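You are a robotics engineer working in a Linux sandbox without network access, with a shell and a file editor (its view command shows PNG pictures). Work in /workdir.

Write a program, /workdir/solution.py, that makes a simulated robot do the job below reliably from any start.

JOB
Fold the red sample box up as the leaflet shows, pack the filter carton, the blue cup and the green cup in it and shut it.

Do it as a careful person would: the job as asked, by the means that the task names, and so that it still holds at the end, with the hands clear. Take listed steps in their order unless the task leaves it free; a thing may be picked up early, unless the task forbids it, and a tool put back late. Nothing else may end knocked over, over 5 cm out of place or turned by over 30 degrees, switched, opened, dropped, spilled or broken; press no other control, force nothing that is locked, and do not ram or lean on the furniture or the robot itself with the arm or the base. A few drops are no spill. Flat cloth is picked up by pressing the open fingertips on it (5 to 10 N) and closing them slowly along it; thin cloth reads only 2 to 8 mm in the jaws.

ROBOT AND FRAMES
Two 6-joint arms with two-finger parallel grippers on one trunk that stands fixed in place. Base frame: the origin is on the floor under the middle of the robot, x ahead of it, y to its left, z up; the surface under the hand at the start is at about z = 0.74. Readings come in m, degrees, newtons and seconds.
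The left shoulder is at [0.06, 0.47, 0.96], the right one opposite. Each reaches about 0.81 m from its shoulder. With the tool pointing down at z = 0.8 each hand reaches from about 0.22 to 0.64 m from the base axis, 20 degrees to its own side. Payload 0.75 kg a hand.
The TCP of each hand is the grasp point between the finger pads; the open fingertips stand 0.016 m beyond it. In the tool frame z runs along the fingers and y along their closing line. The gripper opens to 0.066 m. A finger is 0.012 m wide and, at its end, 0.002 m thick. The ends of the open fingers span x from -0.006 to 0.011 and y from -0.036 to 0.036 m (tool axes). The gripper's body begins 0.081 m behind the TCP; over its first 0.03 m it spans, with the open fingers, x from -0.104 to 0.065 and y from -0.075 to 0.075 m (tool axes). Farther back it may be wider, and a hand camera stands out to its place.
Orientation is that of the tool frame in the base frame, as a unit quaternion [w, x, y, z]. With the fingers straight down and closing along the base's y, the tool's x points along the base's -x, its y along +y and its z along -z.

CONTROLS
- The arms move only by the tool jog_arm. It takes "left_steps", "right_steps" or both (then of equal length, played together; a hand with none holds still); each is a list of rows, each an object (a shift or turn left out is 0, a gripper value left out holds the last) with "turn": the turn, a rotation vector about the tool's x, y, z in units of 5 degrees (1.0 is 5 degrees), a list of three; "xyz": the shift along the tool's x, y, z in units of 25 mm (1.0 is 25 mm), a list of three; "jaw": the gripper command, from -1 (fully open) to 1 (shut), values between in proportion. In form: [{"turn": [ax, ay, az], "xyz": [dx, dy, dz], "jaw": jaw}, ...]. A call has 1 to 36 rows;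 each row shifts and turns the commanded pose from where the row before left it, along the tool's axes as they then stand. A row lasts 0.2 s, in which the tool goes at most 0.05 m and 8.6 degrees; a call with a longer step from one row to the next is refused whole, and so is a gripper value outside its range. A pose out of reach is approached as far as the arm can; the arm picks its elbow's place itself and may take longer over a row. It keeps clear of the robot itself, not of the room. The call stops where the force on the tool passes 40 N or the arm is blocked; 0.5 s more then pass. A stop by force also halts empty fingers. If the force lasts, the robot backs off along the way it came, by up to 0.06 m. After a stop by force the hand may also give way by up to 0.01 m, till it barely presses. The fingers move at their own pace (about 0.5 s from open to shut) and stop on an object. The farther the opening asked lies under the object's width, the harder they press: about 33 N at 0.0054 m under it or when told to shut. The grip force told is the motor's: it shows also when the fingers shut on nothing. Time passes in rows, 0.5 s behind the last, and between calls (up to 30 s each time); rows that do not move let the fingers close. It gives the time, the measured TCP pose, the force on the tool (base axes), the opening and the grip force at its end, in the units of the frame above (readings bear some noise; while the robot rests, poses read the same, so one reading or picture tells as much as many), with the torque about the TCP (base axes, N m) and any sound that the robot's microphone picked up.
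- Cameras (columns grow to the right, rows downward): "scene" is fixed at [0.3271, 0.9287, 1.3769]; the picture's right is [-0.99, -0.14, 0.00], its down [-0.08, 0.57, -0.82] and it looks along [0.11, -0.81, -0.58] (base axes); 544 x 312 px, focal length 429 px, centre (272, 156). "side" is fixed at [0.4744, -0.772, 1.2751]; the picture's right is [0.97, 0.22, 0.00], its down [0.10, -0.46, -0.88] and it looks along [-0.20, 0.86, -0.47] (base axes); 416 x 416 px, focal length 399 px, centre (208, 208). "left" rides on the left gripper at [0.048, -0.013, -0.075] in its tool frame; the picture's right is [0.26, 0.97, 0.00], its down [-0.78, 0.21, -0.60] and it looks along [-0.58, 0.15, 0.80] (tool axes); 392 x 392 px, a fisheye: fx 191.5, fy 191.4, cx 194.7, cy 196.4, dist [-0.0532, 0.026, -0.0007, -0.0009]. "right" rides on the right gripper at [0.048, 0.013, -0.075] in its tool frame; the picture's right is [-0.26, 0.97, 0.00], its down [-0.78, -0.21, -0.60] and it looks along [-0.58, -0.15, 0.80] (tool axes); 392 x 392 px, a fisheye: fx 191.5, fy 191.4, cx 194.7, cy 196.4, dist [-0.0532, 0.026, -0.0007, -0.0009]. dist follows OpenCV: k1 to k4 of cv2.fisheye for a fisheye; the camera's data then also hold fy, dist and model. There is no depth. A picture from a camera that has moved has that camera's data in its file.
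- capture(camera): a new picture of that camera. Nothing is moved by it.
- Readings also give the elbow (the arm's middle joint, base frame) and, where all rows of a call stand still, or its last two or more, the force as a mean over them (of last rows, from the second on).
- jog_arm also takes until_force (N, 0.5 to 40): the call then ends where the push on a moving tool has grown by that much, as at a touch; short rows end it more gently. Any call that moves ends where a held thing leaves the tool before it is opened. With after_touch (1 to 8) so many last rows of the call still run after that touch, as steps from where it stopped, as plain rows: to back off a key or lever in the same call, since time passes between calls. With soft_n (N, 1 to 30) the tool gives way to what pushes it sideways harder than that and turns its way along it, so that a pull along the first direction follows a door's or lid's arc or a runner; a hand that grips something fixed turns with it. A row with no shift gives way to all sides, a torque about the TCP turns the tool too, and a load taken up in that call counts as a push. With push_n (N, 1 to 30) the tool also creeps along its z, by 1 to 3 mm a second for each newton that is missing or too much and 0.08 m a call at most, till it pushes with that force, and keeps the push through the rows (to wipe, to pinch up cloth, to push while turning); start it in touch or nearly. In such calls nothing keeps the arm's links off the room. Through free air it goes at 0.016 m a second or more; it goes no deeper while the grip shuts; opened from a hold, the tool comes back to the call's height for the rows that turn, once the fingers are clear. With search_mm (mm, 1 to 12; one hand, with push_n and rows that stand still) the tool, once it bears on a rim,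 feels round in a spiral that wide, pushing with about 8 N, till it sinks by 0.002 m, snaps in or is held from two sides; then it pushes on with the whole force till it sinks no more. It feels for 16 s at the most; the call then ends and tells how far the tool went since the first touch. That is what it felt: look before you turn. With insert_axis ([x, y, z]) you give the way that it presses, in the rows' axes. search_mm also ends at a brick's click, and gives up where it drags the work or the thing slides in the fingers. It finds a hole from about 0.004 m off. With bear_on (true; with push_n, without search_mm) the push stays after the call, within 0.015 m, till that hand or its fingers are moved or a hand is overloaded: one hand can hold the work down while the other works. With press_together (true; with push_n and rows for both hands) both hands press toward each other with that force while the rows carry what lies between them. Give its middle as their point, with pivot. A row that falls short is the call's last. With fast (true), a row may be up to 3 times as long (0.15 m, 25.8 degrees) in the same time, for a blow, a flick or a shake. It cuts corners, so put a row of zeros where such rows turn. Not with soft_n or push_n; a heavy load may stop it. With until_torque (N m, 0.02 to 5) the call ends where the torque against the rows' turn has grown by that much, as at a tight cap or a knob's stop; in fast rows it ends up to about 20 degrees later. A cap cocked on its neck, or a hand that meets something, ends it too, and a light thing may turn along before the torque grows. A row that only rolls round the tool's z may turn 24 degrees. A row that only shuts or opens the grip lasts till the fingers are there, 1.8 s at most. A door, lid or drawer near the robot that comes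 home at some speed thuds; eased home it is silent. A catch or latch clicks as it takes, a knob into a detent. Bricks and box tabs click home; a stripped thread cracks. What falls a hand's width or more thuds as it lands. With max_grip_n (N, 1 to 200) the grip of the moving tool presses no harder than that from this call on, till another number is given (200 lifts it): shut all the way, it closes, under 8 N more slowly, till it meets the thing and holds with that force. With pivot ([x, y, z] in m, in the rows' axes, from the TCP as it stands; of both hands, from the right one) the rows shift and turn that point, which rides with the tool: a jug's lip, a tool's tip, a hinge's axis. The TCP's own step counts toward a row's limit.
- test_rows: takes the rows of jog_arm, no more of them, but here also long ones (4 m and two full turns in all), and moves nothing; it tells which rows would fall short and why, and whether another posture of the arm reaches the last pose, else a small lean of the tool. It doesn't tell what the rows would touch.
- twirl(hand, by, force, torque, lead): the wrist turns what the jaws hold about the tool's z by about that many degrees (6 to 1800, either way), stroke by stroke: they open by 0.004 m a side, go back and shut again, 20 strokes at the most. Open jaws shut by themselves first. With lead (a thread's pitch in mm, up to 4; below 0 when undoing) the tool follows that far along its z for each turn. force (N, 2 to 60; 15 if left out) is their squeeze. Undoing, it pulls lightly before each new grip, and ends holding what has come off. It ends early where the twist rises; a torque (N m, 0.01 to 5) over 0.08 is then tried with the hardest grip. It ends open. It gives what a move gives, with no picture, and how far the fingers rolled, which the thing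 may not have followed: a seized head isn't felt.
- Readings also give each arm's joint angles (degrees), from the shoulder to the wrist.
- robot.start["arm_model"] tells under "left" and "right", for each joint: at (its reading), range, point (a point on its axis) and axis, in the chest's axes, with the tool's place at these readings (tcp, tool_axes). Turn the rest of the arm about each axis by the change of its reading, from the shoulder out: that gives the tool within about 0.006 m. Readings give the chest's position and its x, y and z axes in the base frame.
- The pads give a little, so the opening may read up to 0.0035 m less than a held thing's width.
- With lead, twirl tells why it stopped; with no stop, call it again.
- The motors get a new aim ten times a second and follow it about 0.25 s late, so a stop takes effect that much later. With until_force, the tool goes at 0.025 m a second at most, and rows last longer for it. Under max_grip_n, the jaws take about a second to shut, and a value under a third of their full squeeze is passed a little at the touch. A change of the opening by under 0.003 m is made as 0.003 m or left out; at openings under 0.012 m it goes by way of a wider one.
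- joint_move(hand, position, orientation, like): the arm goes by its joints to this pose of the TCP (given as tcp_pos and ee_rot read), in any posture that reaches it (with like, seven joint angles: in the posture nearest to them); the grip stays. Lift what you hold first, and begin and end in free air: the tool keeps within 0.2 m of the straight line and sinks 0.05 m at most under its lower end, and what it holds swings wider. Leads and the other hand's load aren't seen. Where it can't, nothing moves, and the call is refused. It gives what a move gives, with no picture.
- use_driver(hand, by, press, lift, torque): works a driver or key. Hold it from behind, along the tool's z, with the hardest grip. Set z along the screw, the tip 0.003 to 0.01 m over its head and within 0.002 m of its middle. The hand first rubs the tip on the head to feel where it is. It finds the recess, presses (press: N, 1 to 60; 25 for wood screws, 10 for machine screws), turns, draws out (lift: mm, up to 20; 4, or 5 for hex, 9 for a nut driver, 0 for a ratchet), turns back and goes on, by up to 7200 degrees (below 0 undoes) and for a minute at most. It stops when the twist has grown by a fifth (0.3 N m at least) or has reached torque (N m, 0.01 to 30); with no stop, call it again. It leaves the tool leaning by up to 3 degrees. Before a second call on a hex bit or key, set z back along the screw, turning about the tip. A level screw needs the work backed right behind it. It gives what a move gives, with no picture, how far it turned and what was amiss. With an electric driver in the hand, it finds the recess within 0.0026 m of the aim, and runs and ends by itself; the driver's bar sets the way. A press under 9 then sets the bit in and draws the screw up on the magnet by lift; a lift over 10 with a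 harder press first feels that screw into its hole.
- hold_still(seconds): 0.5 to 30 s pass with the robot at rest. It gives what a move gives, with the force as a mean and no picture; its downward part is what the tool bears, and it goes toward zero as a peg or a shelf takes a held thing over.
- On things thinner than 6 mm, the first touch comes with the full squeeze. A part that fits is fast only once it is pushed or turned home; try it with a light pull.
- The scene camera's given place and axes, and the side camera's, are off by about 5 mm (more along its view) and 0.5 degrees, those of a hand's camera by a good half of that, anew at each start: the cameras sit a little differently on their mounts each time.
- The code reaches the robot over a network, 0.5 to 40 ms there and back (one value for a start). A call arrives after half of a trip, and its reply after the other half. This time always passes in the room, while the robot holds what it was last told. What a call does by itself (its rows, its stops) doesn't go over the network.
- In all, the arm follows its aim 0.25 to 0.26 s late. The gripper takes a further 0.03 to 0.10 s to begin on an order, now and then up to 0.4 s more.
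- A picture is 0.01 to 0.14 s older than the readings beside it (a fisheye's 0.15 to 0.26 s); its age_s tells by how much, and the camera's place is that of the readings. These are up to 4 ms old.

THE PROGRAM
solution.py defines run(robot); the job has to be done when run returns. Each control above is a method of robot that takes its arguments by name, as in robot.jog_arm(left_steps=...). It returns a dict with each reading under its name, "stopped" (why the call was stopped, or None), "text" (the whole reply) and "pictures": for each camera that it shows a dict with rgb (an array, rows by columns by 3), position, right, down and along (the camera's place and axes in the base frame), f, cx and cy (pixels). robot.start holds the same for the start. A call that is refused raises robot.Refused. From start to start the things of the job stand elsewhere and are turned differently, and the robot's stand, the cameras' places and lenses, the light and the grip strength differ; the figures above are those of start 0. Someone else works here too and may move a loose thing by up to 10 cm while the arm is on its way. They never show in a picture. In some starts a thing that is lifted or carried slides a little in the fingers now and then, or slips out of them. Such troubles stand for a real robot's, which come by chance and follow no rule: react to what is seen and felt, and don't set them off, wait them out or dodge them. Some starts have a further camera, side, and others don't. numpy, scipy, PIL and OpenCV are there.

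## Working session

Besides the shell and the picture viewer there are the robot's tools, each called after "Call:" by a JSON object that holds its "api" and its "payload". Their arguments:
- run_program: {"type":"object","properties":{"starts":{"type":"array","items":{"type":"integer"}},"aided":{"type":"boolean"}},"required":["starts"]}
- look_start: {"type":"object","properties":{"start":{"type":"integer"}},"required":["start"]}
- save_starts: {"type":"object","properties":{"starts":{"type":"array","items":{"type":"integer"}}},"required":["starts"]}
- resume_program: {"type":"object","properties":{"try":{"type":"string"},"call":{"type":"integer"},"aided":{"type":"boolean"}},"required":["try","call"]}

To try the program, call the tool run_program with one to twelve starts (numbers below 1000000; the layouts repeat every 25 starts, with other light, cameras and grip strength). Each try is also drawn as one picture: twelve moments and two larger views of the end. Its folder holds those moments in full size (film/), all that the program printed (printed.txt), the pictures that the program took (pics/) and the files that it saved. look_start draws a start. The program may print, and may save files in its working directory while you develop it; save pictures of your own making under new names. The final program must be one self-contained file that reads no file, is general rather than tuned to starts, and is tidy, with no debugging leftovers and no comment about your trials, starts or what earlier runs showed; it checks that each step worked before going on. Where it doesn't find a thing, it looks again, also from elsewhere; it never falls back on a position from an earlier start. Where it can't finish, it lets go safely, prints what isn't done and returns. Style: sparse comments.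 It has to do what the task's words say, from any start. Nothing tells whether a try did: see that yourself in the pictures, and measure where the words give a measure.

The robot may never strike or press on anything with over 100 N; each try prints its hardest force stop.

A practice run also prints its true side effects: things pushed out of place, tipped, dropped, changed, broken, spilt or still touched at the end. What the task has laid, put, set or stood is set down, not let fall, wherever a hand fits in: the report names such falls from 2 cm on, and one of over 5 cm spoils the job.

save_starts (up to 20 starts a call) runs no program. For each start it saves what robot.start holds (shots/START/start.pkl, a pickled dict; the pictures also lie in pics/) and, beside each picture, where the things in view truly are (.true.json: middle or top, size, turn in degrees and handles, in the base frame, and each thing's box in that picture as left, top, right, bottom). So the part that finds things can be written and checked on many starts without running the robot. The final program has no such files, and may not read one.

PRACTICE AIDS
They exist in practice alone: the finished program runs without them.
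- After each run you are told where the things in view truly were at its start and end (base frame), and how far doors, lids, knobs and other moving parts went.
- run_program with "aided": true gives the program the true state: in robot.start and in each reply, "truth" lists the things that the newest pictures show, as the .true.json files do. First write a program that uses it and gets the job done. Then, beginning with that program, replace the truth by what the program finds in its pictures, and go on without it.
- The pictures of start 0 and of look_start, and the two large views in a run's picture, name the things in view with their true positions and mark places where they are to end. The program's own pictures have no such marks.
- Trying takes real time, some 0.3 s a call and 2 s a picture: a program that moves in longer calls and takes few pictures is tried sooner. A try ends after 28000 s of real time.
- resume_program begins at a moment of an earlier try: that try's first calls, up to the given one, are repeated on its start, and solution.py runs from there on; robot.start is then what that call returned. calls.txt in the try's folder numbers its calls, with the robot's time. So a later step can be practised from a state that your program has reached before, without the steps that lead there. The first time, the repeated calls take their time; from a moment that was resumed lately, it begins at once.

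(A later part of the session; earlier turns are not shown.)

Call:
{"api": "run_program", "payload": {"starts": [15,0,1,4,5,7], "aided": true}}

```text
start 15: the program ran to its end; ended at 1376 s after 875 calls; force stops 1, the hardest at 40 N; side effects: none; picture: runs/079_start15/film.png
truly, at the start (base frame, m): red sample box middle [0.324, -0.195, 0.741], turned -88.0 degrees; filter carton middle [0.332, 0.134, 0.755], turned 5.0 degrees; red sample box inside top [0.325, -0.195, 0.743], turned -88.0 degrees; blue cup middle [0.357, -0.458, 0.756], turned 68.0 degrees; green cup middle [0.274, -0.422, 0.754], turned -115.0 degrees; red sample box left side middle [0.321, -0.079, 0.741], turned to 0.0 degrees (shut 90.0, open 0.0); red sample box left front ear middle [0.231, -0.081, 0.741], turned to -0.0 degrees (shut 90.0, open 0.0); red sample box left back ear middle [0.409, -0.077, 0.741], turned to 0.0 degrees (shut 90.0, open 0.0); red sample box front wall middle [0.235, -0.197, 0.741], turned to -0.0 degrees (shut 90.0, open 0.0); red sample box wall top middle [0.207, -0.198, 0.741], turned to -0.0 degrees (shut 90.0, open 0.0); red sample box inner wall middle [0.18, -0.199, 0.741], turned to -0.0 degrees (shut 90.0, open 0.0); red sample box back wall middle [0.413, -0.193, 0.741], turned to -0.0 degrees (shut 90.0, open 0.0); red sample box left lid wing middle [0.496, -0.085, 0.741], turned to 0.0 degrees (shut 90.0, open 0.0); red sample box right side middle [0.327, -0.311, 0.741], turned to 0.0 degrees (shut 90.0, open 0.0); red sample box right back ear middle [0.415, -0.308, 0.741], turned to 0.0 degrees (shut 90.0, open 0.0); red sample box right front ear middle [0.237, -0.313, 0.741], turned to -0.0 degrees (shut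 90.0, open 0.0)
truly, at the end (base frame, m): red sample box right lid wing middle [0.348, -0.129, 0.773], turned to 87.8 degrees (shut 90.0, open 0.0); red sample box right side middle [0.342, -0.13, 0.766], turned to 89.4 degrees (shut 90.0, open 0.0); red sample box lid middle [0.404, -0.062, 0.791], turned to 92.0 degrees (shut 90.0, open 0.0); red sample box back wall middle [0.45, -0.098, 0.766], turned to 87.4 degrees (shut 90.0, open 0.0); red sample box wall top middle [0.35, -0.02, 0.791], turned to 88.0 degrees (shut 90.0, open 0.0); red sample box lid flap middle [0.357, -0.025, 0.772], turned to 87.6 degrees (shut 90.0, open 0.0); red sample box inner wall middle [0.353, -0.022, 0.767], turned to 91.2 degrees (shut 90.0, open 0.0); red sample box front wall middle [0.348, -0.018, 0.766], turned to 89.4 degrees (shut 90.0, open 0.0); red sample box left side middle [0.455, 0.015, 0.766], turned to 89.4 degrees (shut 90.0, open 0.0); red sample box left lid wing middle [0.456, 0.009, 0.773], turned to 87.8 degrees (shut 90.0, open 0.0); box leaflet middle [0.674, 0.18, 0.873], turned -89.0 degrees
truly, parts that move: red sample box left side turns from 90 (shut) to 0 (open) degrees: 0 at the start, -0.1 to 139 on the way, 89.4 at the end; red sample box left front ear turns from 90 (shut) to 0 (open) degrees: -0 at the start, -9.2 to 145.4 on the way, 89.6 at the end; red sample box left back ear turns from 90 (shut) to 0 (open) degrees: 0 at the start, -9.2 to 144.9 on the way, 89.6 at the end; red sample box front wall turns from 90 (shut) to 0 (open) degrees: -0 at the start, -0 to 91.4 on the way, 89.4 at the end; red sample box wall top turns from 90 (shut) to 0 (open) degrees: -0 at the start, -0.1 to 97.6 on the way, 88 at the end; red sample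 box inner wall turns from 90 (shut) to 0 (open) degrees: -0 at the start, -0 to 106.3 on the way, 91.2 at the end; red sample box back wall turns from 90 (shut) to 0 (open) degrees: -0 at the start, -0.6 to 90.5 on the way, 87.4 at the end; red sample box left lid wing turns from 90 (shut) to 0 (open) degrees: 0 at the start, -2.4 to 142.7 on the way, 87.8 at the end

start 0: the program ran to its end; ended at 1267 s after 743 calls; force stops 0; side effects: none; picture: runs/079_start0/film.png
truly, at the start (base frame, m): red sample box middle [0.307, 0.032, 0.741], turned -91.0 degrees; filter carton middle [0.534, 0.264, 0.755], turned 71.0 degrees; red sample box inside top [0.309, 0.032, 0.743], turned -91.0 degrees; blue cup middle [0.424, -0.156, 0.756], turned 70.0 degrees; green cup middle [0.298, -0.23, 0.754], turned -121.0 degrees; red sample box left back ear middle [0.398, 0.146, 0.741], turned to 0.0 degrees (shut 90.0, open 0.0); red sample box left lid wing middle [0.485, 0.133, 0.741], turned to 0.0 degrees (shut 90.0, open 0.0); red sample box left side middle [0.31, 0.148, 0.741], turned to 0.0 degrees (shut 90.0, open 0.0); red sample box back wall middle [0.396, 0.03, 0.741], turned to -0.0 degrees (shut 90.0, open 0.0); red sample box lid middle [0.48, 0.028, 0.741], turned to -0.0 degrees (shut 90.0, open 0.0); red sample box left front ear middle [0.22, 0.15, 0.741], turned to -0.0 degrees (shut 90.0, open 0.0); red sample box right side middle [0.305, -0.084, 0.741], turned to 0.0 degrees (shut 90.0, open 0.0); red sample box right front ear middle [0.215, -0.082, 0.741], turned to -0.0 degrees (shut 90.0, open 0.0); red sample box lid flap middle [0.559, 0.027, 0.741], turned to 0.0 degrees (shut 90.0, open 0.0); red sample box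 right back ear middle [0.393, -0.086, 0.741], turned to 0.0 degrees (shut 90.0, open 0.0); red sample box front wall middle [0.219, 0.034, 0.741], turned to -0.0 degrees (shut 90.0, open 0.0)
truly, at the end (base frame, m): red sample box middle [0.394, -0.054, 0.741], turned -126.0 degrees; filter carton middle [0.429, -0.025, 0.758], turned -36.0 degrees; red sample box inside top [0.395, -0.055, 0.743], turned -126.0 degrees; blue cup middle [0.38, -0.054, 0.759], turned 89.0 degrees; green cup middle [0.37, -0.108, 0.757], turned -115.0 degrees; red sample box right lid wing middle [0.345, -0.128, 0.774], turned to 87.7 degrees (shut 90.0, open 0.0); red sample box right side middle [0.34, -0.129, 0.766], turned to 89.4 degrees (shut 90.0, open 0.0); red sample box right back ear middle [0.405, -0.142, 0.766], turned to 89.4 degrees (shut 90.0, open 0.0); red sample box right front ear middle [0.308, -0.069, 0.766], turned to 89.6 degrees (shut 90.0, open 0.0); red sample box lid middle [0.4, -0.058, 0.792], turned to 91.4 degrees (shut 90.0, open 0.0); red sample box back wall middle [0.447, -0.092, 0.766], turned to 87.3 degrees (shut 90.0, open 0.0); red sample box wall top middle [0.344, -0.018, 0.791], turned to 87.6 degrees (shut 90.0, open 0.0); red sample box lid flap middle [0.351, -0.023, 0.773], turned to 88.0 degrees (shut 90.0, open 0.0); red sample box inner wall middle [0.347, -0.021, 0.767], turned to 91.6 degrees (shut 90.0, open 0.0); red sample box front wall middle [0.342, -0.016, 0.766], turned to 89.4 degrees (shut 90.0, open 0.0); red sample box left front ear middle [0.381, 0.032, 0.766], turned to 89.6 degrees (shut 90.0, open 0.0)
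truly, parts that move: red sample box left back ear turns from 90 (shut) to 0 (open) degrees: 0 at the start, -7 to 144.6 on the way, 89.4 at the end; red sample box left lid wing turns from 90 (shut) to 0 (open) degrees: 0 at the start, 0 to 143 on the way, 87.7 at the end; red sample box left side turns from 90 (shut) to 0 (open) degrees: 0 at the start, 0 to 138 on the way, 89.3 at the end; red sample box back wall turns from 90 (shut) to 0 (open) degrees: -0 at the start, -0.3 to 90.5 on the way, 87.3 at the end; red sample box lid turns from 90 (shut) to 0 (open) degrees: -0 at the start, -0.1 to 91.6 on the way, 91.4 at the end; red sample box left front ear turns from 90 (shut) to 0 (open) degrees: -0 at the start, -7.1 to 145.5 on the way, 89.6 at the end; red sample box right side turns from 90 (shut) to 0 (open) degrees: 0 at the start, -0.1 to 141.5 on the way, 89.4 at the end; red sample box right front ear turns from 90 (shut) to 0 (open) degrees: -0 at the start, -14.4 to 145.1 on the way, 89.6 at the end

start 1: the program ran to its end; ended at 1489 s after 896 calls; force stops 0; side effects: none; picture: runs/079_start1/film.png
truly, at the start (base frame, m): red sample box middle [0.368, -0.151, 0.741], turned -58.0 degrees; filter carton middle [0.369, 0.102, 0.755], turned -177.0 degrees; red sample box inside top [0.369, -0.15, 0.743], turned -58.0 degrees; blue cup middle [0.602, -0.297, 0.756], turned -9.0 degrees; green cup middle [0.466, -0.361, 0.754], turned -52.0 degrees; red sample box left side middle [0.307, -0.052, 0.741], turned to 0.0 degrees (shut 90.0, open 0.0); red sample box left back ear middle [0.382, -0.006, 0.741], turned to 0.0 degrees (shut 90.0, open 0.0); red sample box left front ear middle [0.23, -0.099,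 0.741], turned to -0.0 degrees (shut 90.0, open 0.0); red sample box right front ear middle [0.352, -0.297, 0.741], turned to -0.0 degrees (shut 90.0, open 0.0); red sample box right side middle [0.429, -0.25, 0.741], turned to 0.0 degrees (shut 90.0, open 0.0); red sample box left lid wing middle [0.462, 0.03, 0.741], turned to 0.0 degrees (shut 90.0, open 0.0); red sample box back wall middle [0.443, -0.104, 0.741], turned to -0.0 degrees (shut 90.0, open 0.0); red sample box front wall middle [0.292, -0.198, 0.741], turned to -0.0 degrees (shut 90.0, open 0.0); red sample box wall top middle [0.268, -0.212, 0.741], turned to -0.0 degrees (shut 90.0, open 0.0); red sample box right back ear middle [0.504, -0.204, 0.741], turned to 0.0 degrees (shut 90.0, open 0.0); red sample box inner wall middle [0.245, -0.227, 0.741], turned to -0.0 degrees (shut 90.0, open 0.0)
truly, at the end (base frame, m): red sample box middle [0.398, -0.047, 0.741], turned -119.0 degrees; filter carton middle [0.43, -0.011, 0.758], turned 151.0 degrees; red sample box inside top [0.4, -0.047, 0.743], turned -119.0 degrees; blue cup middle [0.388, -0.046, 0.759], turned 79.0 degrees; green cup middle [0.384, -0.096, 0.757], turned 4.0 degrees; red sample box right side middle [0.354, -0.127, 0.766], turned to 89.6 degrees (shut 90.0, open 0.0); red sample box right lid wing middle [0.359, -0.125, 0.769], turned to 87.9 degrees (shut 90.0, open 0.0); red sample box right back ear middle [0.421, -0.132, 0.766], turned to 89.6 degrees (shut 90.0, open 0.0); red sample box right front ear middle [0.315, -0.072, 0.766], turned to 89.6 degrees (shut 90.0, open 0.0); red sample box lid middle [0.403, -0.049, 0.787], turned to 93.5 degrees (shut 90.0, open 0.0); red sample box wall top middle [0.345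, -0.017, 0.791], turned to 82.6 degrees (shut 90.0, open 0.0); red sample box left front ear middle [0.375, 0.038, 0.766], turned to 89.6 degrees (shut 90.0, open 0.0); red sample box back wall middle [0.455, -0.078, 0.766], turned to 89.7 degrees (shut 90.0, open 0.0); red sample box inner wall middle [0.348, -0.019, 0.767], turned to 96.5 degrees (shut 90.0, open 0.0); red sample box lid flap middle [0.352, -0.021, 0.764], turned to 86.6 degrees (shut 90.0, open 0.0); red sample box front wall middle [0.342, -0.015, 0.766], turned to 89.5 degrees (shut 90.0, open 0.0)
truly, parts that move: red sample box left side turns from 90 (shut) to 0 (open) degrees: 0 at the start, 0 to 139.7 on the way, 89.6 at the end; red sample box left back ear turns from 90 (shut) to 0 (open) degrees: 0 at the start, -10.6 to 145.2 on the way, 89.6 at the end; red sample box left front ear turns from 90 (shut) to 0 (open) degrees: -0 at the start, -10.6 to 145.5 on the way, 89.6 at the end; red sample box right front ear turns from 90 (shut) to 0 (open) degrees: -0 at the start, -14.4 to 146.1 on the way, 89.6 at the end; red sample box right side turns from 90 (shut) to 0 (open) degrees: 0 at the start, 0 to 141.5 on the way, 89.6 at the end; red sample box left lid wing turns from 90 (shut) to 0 (open) degrees: 0 at the start, 0 to 144.7 on the way, 87.9 at the end; red sample box back wall turns from 90 (shut) to 0 (open) degrees: -0 at the start, -0.3 to 90.5 on the way, 89.7 at the end; red sample box front wall turns from 90 (shut) to 0 (open) degrees: -0 at the start, -0 to 91.8 on the way, 89.5 at the end

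start 4: the program ran to its end; ended at 1376 s after 900 calls; force stops 0; side effects: none; picture: runs/079_start4/film.png
truly, at the start (base frame, m): red sample box middle [0.345, -0.085, 0.741], turned -77.0 degrees; filter carton middle [0.541, 0.202, 0.755], turned -64.0 degrees; red sample box inside top [0.347, -0.084, 0.743], turned -77.0 degrees; blue cup middle [0.375, -0.293, 0.756], turned 169.0 degrees; green cup middle [0.551, -0.228, 0.754], turned 117.0 degrees; red sample box left side middle [0.318, 0.029, 0.741], turned to 0.0 degrees (shut 90.0, open 0.0); red sample box left front ear middle [0.231, 0.008, 0.741], turned to -0.0 degrees (shut 90.0, open 0.0); red sample box left back ear middle [0.404, 0.049, 0.741], turned to 0.0 degrees (shut 90.0, open 0.0); red sample box right side middle [0.372, -0.198, 0.741], turned to 0.0 degrees (shut 90.0, open 0.0); red sample box front wall middle [0.259, -0.105, 0.741], turned to -0.0 degrees (shut 90.0, open 0.0); red sample box right front ear middle [0.284, -0.218, 0.741], turned to -0.0 degrees (shut 90.0, open 0.0); red sample box right back ear middle [0.457, -0.177, 0.741], turned to 0.0 degrees (shut 90.0, open 0.0); red sample box wall top middle [0.231, -0.111, 0.741], turned to -0.0 degrees (shut 90.0, open 0.0); red sample box back wall middle [0.431, -0.064, 0.741], turned to -0.0 degrees (shut 90.0, open 0.0); red sample box inner wall middle [0.205, -0.118, 0.741], turned to -0.0 degrees (shut 90.0, open 0.0); red sample box left lid wing middle [0.491, 0.058, 0.741], turned to 0.0 degrees (shut 90.0, open 0.0)
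truly, at the end (base frame, m): red sample box right side middle [0.352, -0.135, 0.766], turned to 89.6 degrees (shut 90.0, open 0.0); red sample box lid middle [0.406, -0.061, 0.787], turned to 93.3 degrees (shut 90.0, open 0.0); red sample box back wall middle [0.456, -0.092, 0.766], turned to 89.9 degrees (shut 90.0, open 0.0); red sample box wall top middle [0.351, -0.025, 0.791], turned to 88.1 degrees (shut 90.0, open 0.0); red sample box inner wall middle [0.354, -0.027, 0.767], turned to 91.1 degrees (shut 90.0, open 0.0); red sample box front wall middle [0.348, -0.023, 0.766], turned to 89.4 degrees (shut 90.0, open 0.0); red sample box left side middle [0.451, 0.019, 0.766], turned to 89.6 degrees (shut 90.0, open 0.0)
truly, parts that move: red sample box left side turns from 90 (shut) to 0 (open) degrees: 0 at the start, -0.1 to 140 on the way, 89.6 at the end; red sample box left front ear turns from 90 (shut) to 0 (open) degrees: -0 at the start, -11.3 to 146.2 on the way, 89.6 at the end; red sample box left back ear turns from 90 (shut) to 0 (open) degrees: 0 at the start, -11.3 to 143.9 on the way, 89.5 at the end; red sample box right side turns from 90 (shut) to 0 (open) degrees: 0 at the start, -0.1 to 141.6 on the way, 89.6 at the end; red sample box front wall turns from 90 (shut) to 0 (open) degrees: -0 at the start, -0 to 92.2 on the way, 89.4 at the end; red sample box right front ear turns from 90 (shut) to 0 (open) degrees: -0 at the start, -14.6 to 145.8 on the way, 89.6 at the end; red sample box right back ear turns from 90 (shut) to 0 (open) degrees: 0 at the start, -14.6 to 145.9 on the way, 89.6 at the end; red sample box wall top turns from 90 (shut) to 0 (open) degrees: -0 at the start, -0.1 to 97.5 on the way, 88.1 at the end

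start 5: the program ran to its end; ended at 1275 s after 784 calls; force stops 0; side effects: none; picture: runs/079_start5/film.png
truly, at the start (base frame, m): red sample box middle [0.314, -0.082, 0.741], turned -93.0 degrees; filter carton middle [0.392, 0.245, 0.755], turned -46.0 degrees; red sample box inside top [0.316, -0.082, 0.743], turned -93.0 degrees; blue cup middle [0.278, -0.294, 0.756], turned 40.0 degrees; green cup middle [0.506, -0.28, 0.754], turned 159.0 degrees; red sample box right back ear middle [0.396, -0.202, 0.741], turned to 0.0 degrees (shut 90.0, open 0.0); red sample box left side middle [0.32, 0.034, 0.741], turned to 0.0 degrees (shut 90.0, open 0.0); red sample box left front ear middle [0.231, 0.039, 0.741], turned to -0.0 degrees (shut 90.0, open 0.0); red sample box right lid wing middle [0.484, -0.196, 0.741], turned to 0.0 degrees (shut 90.0, open 0.0); red sample box left back ear middle [0.408, 0.029, 0.741], turned to 0.0 degrees (shut 90.0, open 0.0); red sample box right side middle [0.308, -0.198, 0.741], turned to 0.0 degrees (shut 90.0, open 0.0); red sample box front wall middle [0.226, -0.077, 0.741], turned to -0.0 degrees (shut 90.0, open 0.0); red sample box wall top middle [0.198, -0.076, 0.741], turned to -0.0 degrees (shut 90.0, open 0.0); red sample box inner wall middle [0.17, -0.074, 0.741], turned to -0.0 degrees (shut 90.0, open 0.0); red sample box back wall middle [0.403, -0.086, 0.741], turned to -0.0 degrees (shut 90.0, open 0.0); red sample box left lid wing middle [0.495, 0.014, 0.741], turned to 0.0 degrees (shut 90.0, open 0.0)
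truly, at the end (base frame, m): red sample box middle [0.398, -0.061, 0.741], turned -122.0 degrees; filter carton middle [0.438, -0.035, 0.758], turned -32.0 degrees; red sample box inside top [0.4, -0.062, 0.743], turned -122.0 degrees; blue cup middle [0.387, -0.059, 0.759], turned 69.0 degrees; green cup middle [0.38, -0.116, 0.757], turned -156.0 degrees; red sample box right lid wing middle [0.355, -0.138, 0.773], turned to 87.7 degrees (shut 90.0, open 0.0); red sample box right side middle [0.349, -0.139, 0.766], turned to 89.3 degrees (shut 90.0, open 0.0); red sample box right back ear middle [0.416, -0.148, 0.766], turned to 89.4 degrees (shut 90.0, open 0.0); red sample box right front ear middle [0.313, -0.082, 0.766], turned to 89.6 degrees (shut 90.0, open 0.0); red sample box lid middle [0.404, -0.065, 0.791], turned to 91.8 degrees (shut 90.0, open 0.0); red sample box back wall middle [0.454, -0.096, 0.766], turned to 87.3 degrees (shut 90.0, open 0.0); red sample box wall top middle [0.347, -0.029, 0.791], turned to 85.9 degrees (shut 90.0, open 0.0); red sample box lid flap middle [0.354, -0.033, 0.772], turned to 87.8 degrees (shut 90.0, open 0.0); red sample box inner wall middle [0.35, -0.031, 0.767], turned to 93.2 degrees (shut 90.0, open 0.0); red sample box front wall middle [0.344, -0.027, 0.766], turned to 89.4 degrees (shut 90.0, open 0.0); red sample box left front ear middle [0.38, 0.024, 0.766], turned to 89.6 degrees (shut 90.0, open 0.0)
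truly, parts that move: red sample box right back ear turns from 90 (shut) to 0 (open) degrees: 0 at the start, -14.5 to 145.9 on the way, 89.4 at the end; red sample box left side turns from 90 (shut) to 0 (open) degrees: 0 at the start, 0 to 139.9 on the way, 89.3 at the end; red sample box left front ear turns from 90 (shut) to 0 (open) degrees: -0 at the start, -11 to 145.8 on the way, 89.6 at the end; red sample box right lid wing turns from 90 (shut) to 0 (open) degrees: 0 at the start, 0 to 144.8 on the way, 87.7 at the end; red sample box left back ear turns from 90 (shut) to 0 (open) degrees: 0 at the start, -11 to 144.3 on the way, 89.4 at the end; red sample box right side turns from 90 (shut) to 0 (open) degrees: 0 at the start, 0 to 141.5 on the way, 89.3 at the end; red sample box front wall turns from 90 (shut) to 0 (open) degrees: -0 at the start, -0 to 92.2 on the way, 89.4 at the end; red sample box wall top turns from 90 (shut) to 0 (open) degrees: -0 at the start, -0.1 to 89.3 on the way, 85.9 at the end

start 7: the program ran to its end; ended at 1589 s after 1006 calls; force stops 1, the hardest at 40 N; side effects: none; picture: runs/079_start7/film.png
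truly, at the start (base frame, m): red sample box middle [0.358, -0.106, 0.741], turned -98.0 degrees; filter carton middle [0.352, 0.176, 0.755], turned -148.0 degrees; red sample box inside top [0.359, -0.106, 0.743], turned -98.0 degrees; blue cup middle [0.311, -0.347, 0.756], turned -165.0 degrees; green cup middle [0.459, -0.377, 0.754], turned 50.0 degrees; red sample box left side middle [0.375, 0.009, 0.741], turned to 0.0 degrees (shut 90.0, open 0.0); red sample box left front ear middle [0.286, 0.022, 0.741], turned to -0.0 degrees (shut 90.0, open 0.0); red sample box left back ear middle [0.462, -0.004, 0.741], turned to 0.0 degrees (shut 90.0, open 0.0); red sample box front wall middle [0.27, -0.093, 0.741], turned to -0.0 degrees (shut 90.0, open 0.0); red sample box wall top middle [0.242, -0.089, 0.741], turned to -0.0 degrees (shut 90.0, open 0.0); red sample box back wall middle [0.445, -0.119, 0.741], turned to -0.0 degrees (shut 90.0, open 0.0); red sample box inner wall middle [0.215, -0.085, 0.741], turned to -0.0 degrees (shut 90.0, open 0.0); red sample box left lid wing middle [0.546, -0.028, 0.741], turned to 0.0 degrees (shut 90.0, open 0.0); red sample box lid middle [0.528, -0.132, 0.741], turned to -0.0 degrees (shut 90.0, open 0.0); red sample box right side middle [0.34, -0.221, 0.741], turned to 0.0 degrees (shut 90.0, open 0.0); red sample box right front ear middle [0.251, -0.208, 0.741], turned to -0.0 degrees (shut 90.0, open 0.0)
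truly, at the end (base frame, m): red sample box right lid wing middle [0.362, -0.138, 0.774], turned to 87.7 degrees (shut 90.0, open 0.0); red sample box right side middle [0.356, -0.14, 0.766], turned to 89.3 degrees (shut 90.0, open 0.0); red sample box lid middle [0.41, -0.065, 0.792], turned to 91.3 degrees (shut 90.0, open 0.0); red sample box wall top middle [0.351, -0.03, 0.791], turned to 79.3 degrees (shut 90.0, open 0.0); red sample box back wall middle [0.46, -0.095, 0.766], turned to 87.3 degrees (shut 90.0, open 0.0); red sample box lid flap middle [0.358, -0.034, 0.773], turned to 88.1 degrees (shut 90.0, open 0.0); box leaflet middle [0.616, 0.305, 0.873], turned -101.0 degrees; red sample box inner wall middle [0.355, -0.032, 0.768], turned to 99.8 degrees (shut 90.0, open 0.0); red sample box front wall middle [0.348, -0.028, 0.766], turned to 89.5 degrees (shut 90.0, open 0.0); red sample box left side middle [0.451, 0.018, 0.766], turned to 89.3 degrees (shut 90.0, open 0.0); red sample box left lid wing middle [0.452, 0.012, 0.774], turned to 87.7 degrees (shut 90.0, open 0.0)
truly, parts that move: red sample box left side turns from 90 (shut) to 0 (open) degrees: 0 at the start, 0 to 132.6 on the way, 89.3 at the end; red sample box left front ear turns from 90 (shut) to 0 (open) degrees: -0 at the start, -0.1 to 146.1 on the way, 89.6 at the end; red sample box left back ear turns from 90 (shut) to 0 (open) degrees: 0 at the start, 0 to 144.8 on the way, 89.5 at the end; red sample box front wall turns from 90 (shut) to 0 (open) degrees: -0 at the start, -0 to 93.6 on the way, 89.5 at the end; red sample box wall top turns from 90 (shut) to 0 (open) degrees: -0 at the start, -0 to 85.2 on the way, 79.3 at the end; red sample box back wall turns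 from 90 (shut) to 0 (open) degrees: -0 at the start, -1 to 90.5 on the way, 87.3 at the end; red sample box inner wall turns from 90 (shut) to 0 (open) degrees: -0 at the start, -0 to 121 on the way, 99.8 at the end; red sample box left lid wing turns from 90 (shut) to 0 (open) degrees: 0 at the start, -0.9 to 143.2 on the way, 87.7 at the end
```

```bash
cd /workdir; W=230 ./R "SHORT|TROUBLE|NOT DONE|STOP.*(force|block)|TIGHT|LOST|File|END|NO SIDE|^choice.* -[0-9.]+$" 079
```

```text
== 079_start0
NO SIDE
choice left [(0,20,3.0),-25,25,-90] -5.7
TIGHT right -3.4
END 743 1267.1 real 726
== 079_start1
NO SIDE
NOT DONE
choice left [(0,20,3.0),-50,35,-90] -4.4
NOT DONE
END 896 1489.1 real 864
== 079_start15
STOP stopped in row 1 (right hand): the force on the tool passed its limit at 40 N (the readings are from after the stop); the commanded pose is now the me
TROUBLE stopped in row 1 (right hand): the force on the tool passed its limit at 40 N (the readings are from after the stop); the commanded pose is now the measured one
choice left [(-10,0,3.0),-50,35,-90] -1.6
TIGHT right -3.5
END 875 1376.4 real 862
== 079_start4
choice left [(0,20,3.0),-25,25,-90] -3.4
TIGHT right -2.5
END 900 1376.4 real 847
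== 079_start5
NO SIDE
choice left [(0,20,3.0),-75,35,-90] -1.8
TIGHT right -4.3
END 784 1274.5 real 734
== 079_start7
choice left [(-10,0,3.0),-50,35,-90] -0.4
STOP stopped in row 1 (left hand): the force on the tool passed its limit at 40 N (the readings are from after the stop); the commanded pose is now the mea
TROUBLE stopped in row 1 (left hand): the force on the tool passed its limit at 40 N (the readings are from after the stop); the commanded pose is now the measured one
TROUBLE the jaws missed the card
TIGHT left -2.7
TIGHT right -4.1
TIGHT left -6.9
END 1006 1589.2 real 1011
```

```bash
cd /workdir; ls; wc -l src/*
```

```text
L
R
__pycache__
ed.py
final.py
go
log.txt
mk
mk.py
off.py
old
pics
runs
shots
show.py
solution.py
src
start0
t10.py
t11.py
t12.py
t13.py
t14.py
t15.py
t16.py
t17.py
t18.py
t19.py
t20.py
t21.py
t22.py
t23.py
t24.py
t25.py
t26.py
t27.py
t28.py
t29.py
t30.py
t31.py
t32.py
t33.py
t34.py
t35.py
t36.py
t37.py
t38.py
t39.py
t40.py
t41.py
t42.py
t43.py
t44.py
t45.py
t46.py
t47.py
t48.py
t49.py
t7.py
t8.py
t9.py
tl.py
v
vt.py
x1.py
x10.py
x11.py
x2.py
x3.py
x4.py
x5.py
x6.py
x7.py
x8.py
x9.py
  182 src/a_base.py
  128 src/b_box.py
   66 src/b_items.py
  189 src/c_arm.py
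   41 src/d_map.py
  179 src/d_track.py
  336 src/e_robot.py
  656 src/g_job.py
  102 src/z_dev.py
 1879 total
```

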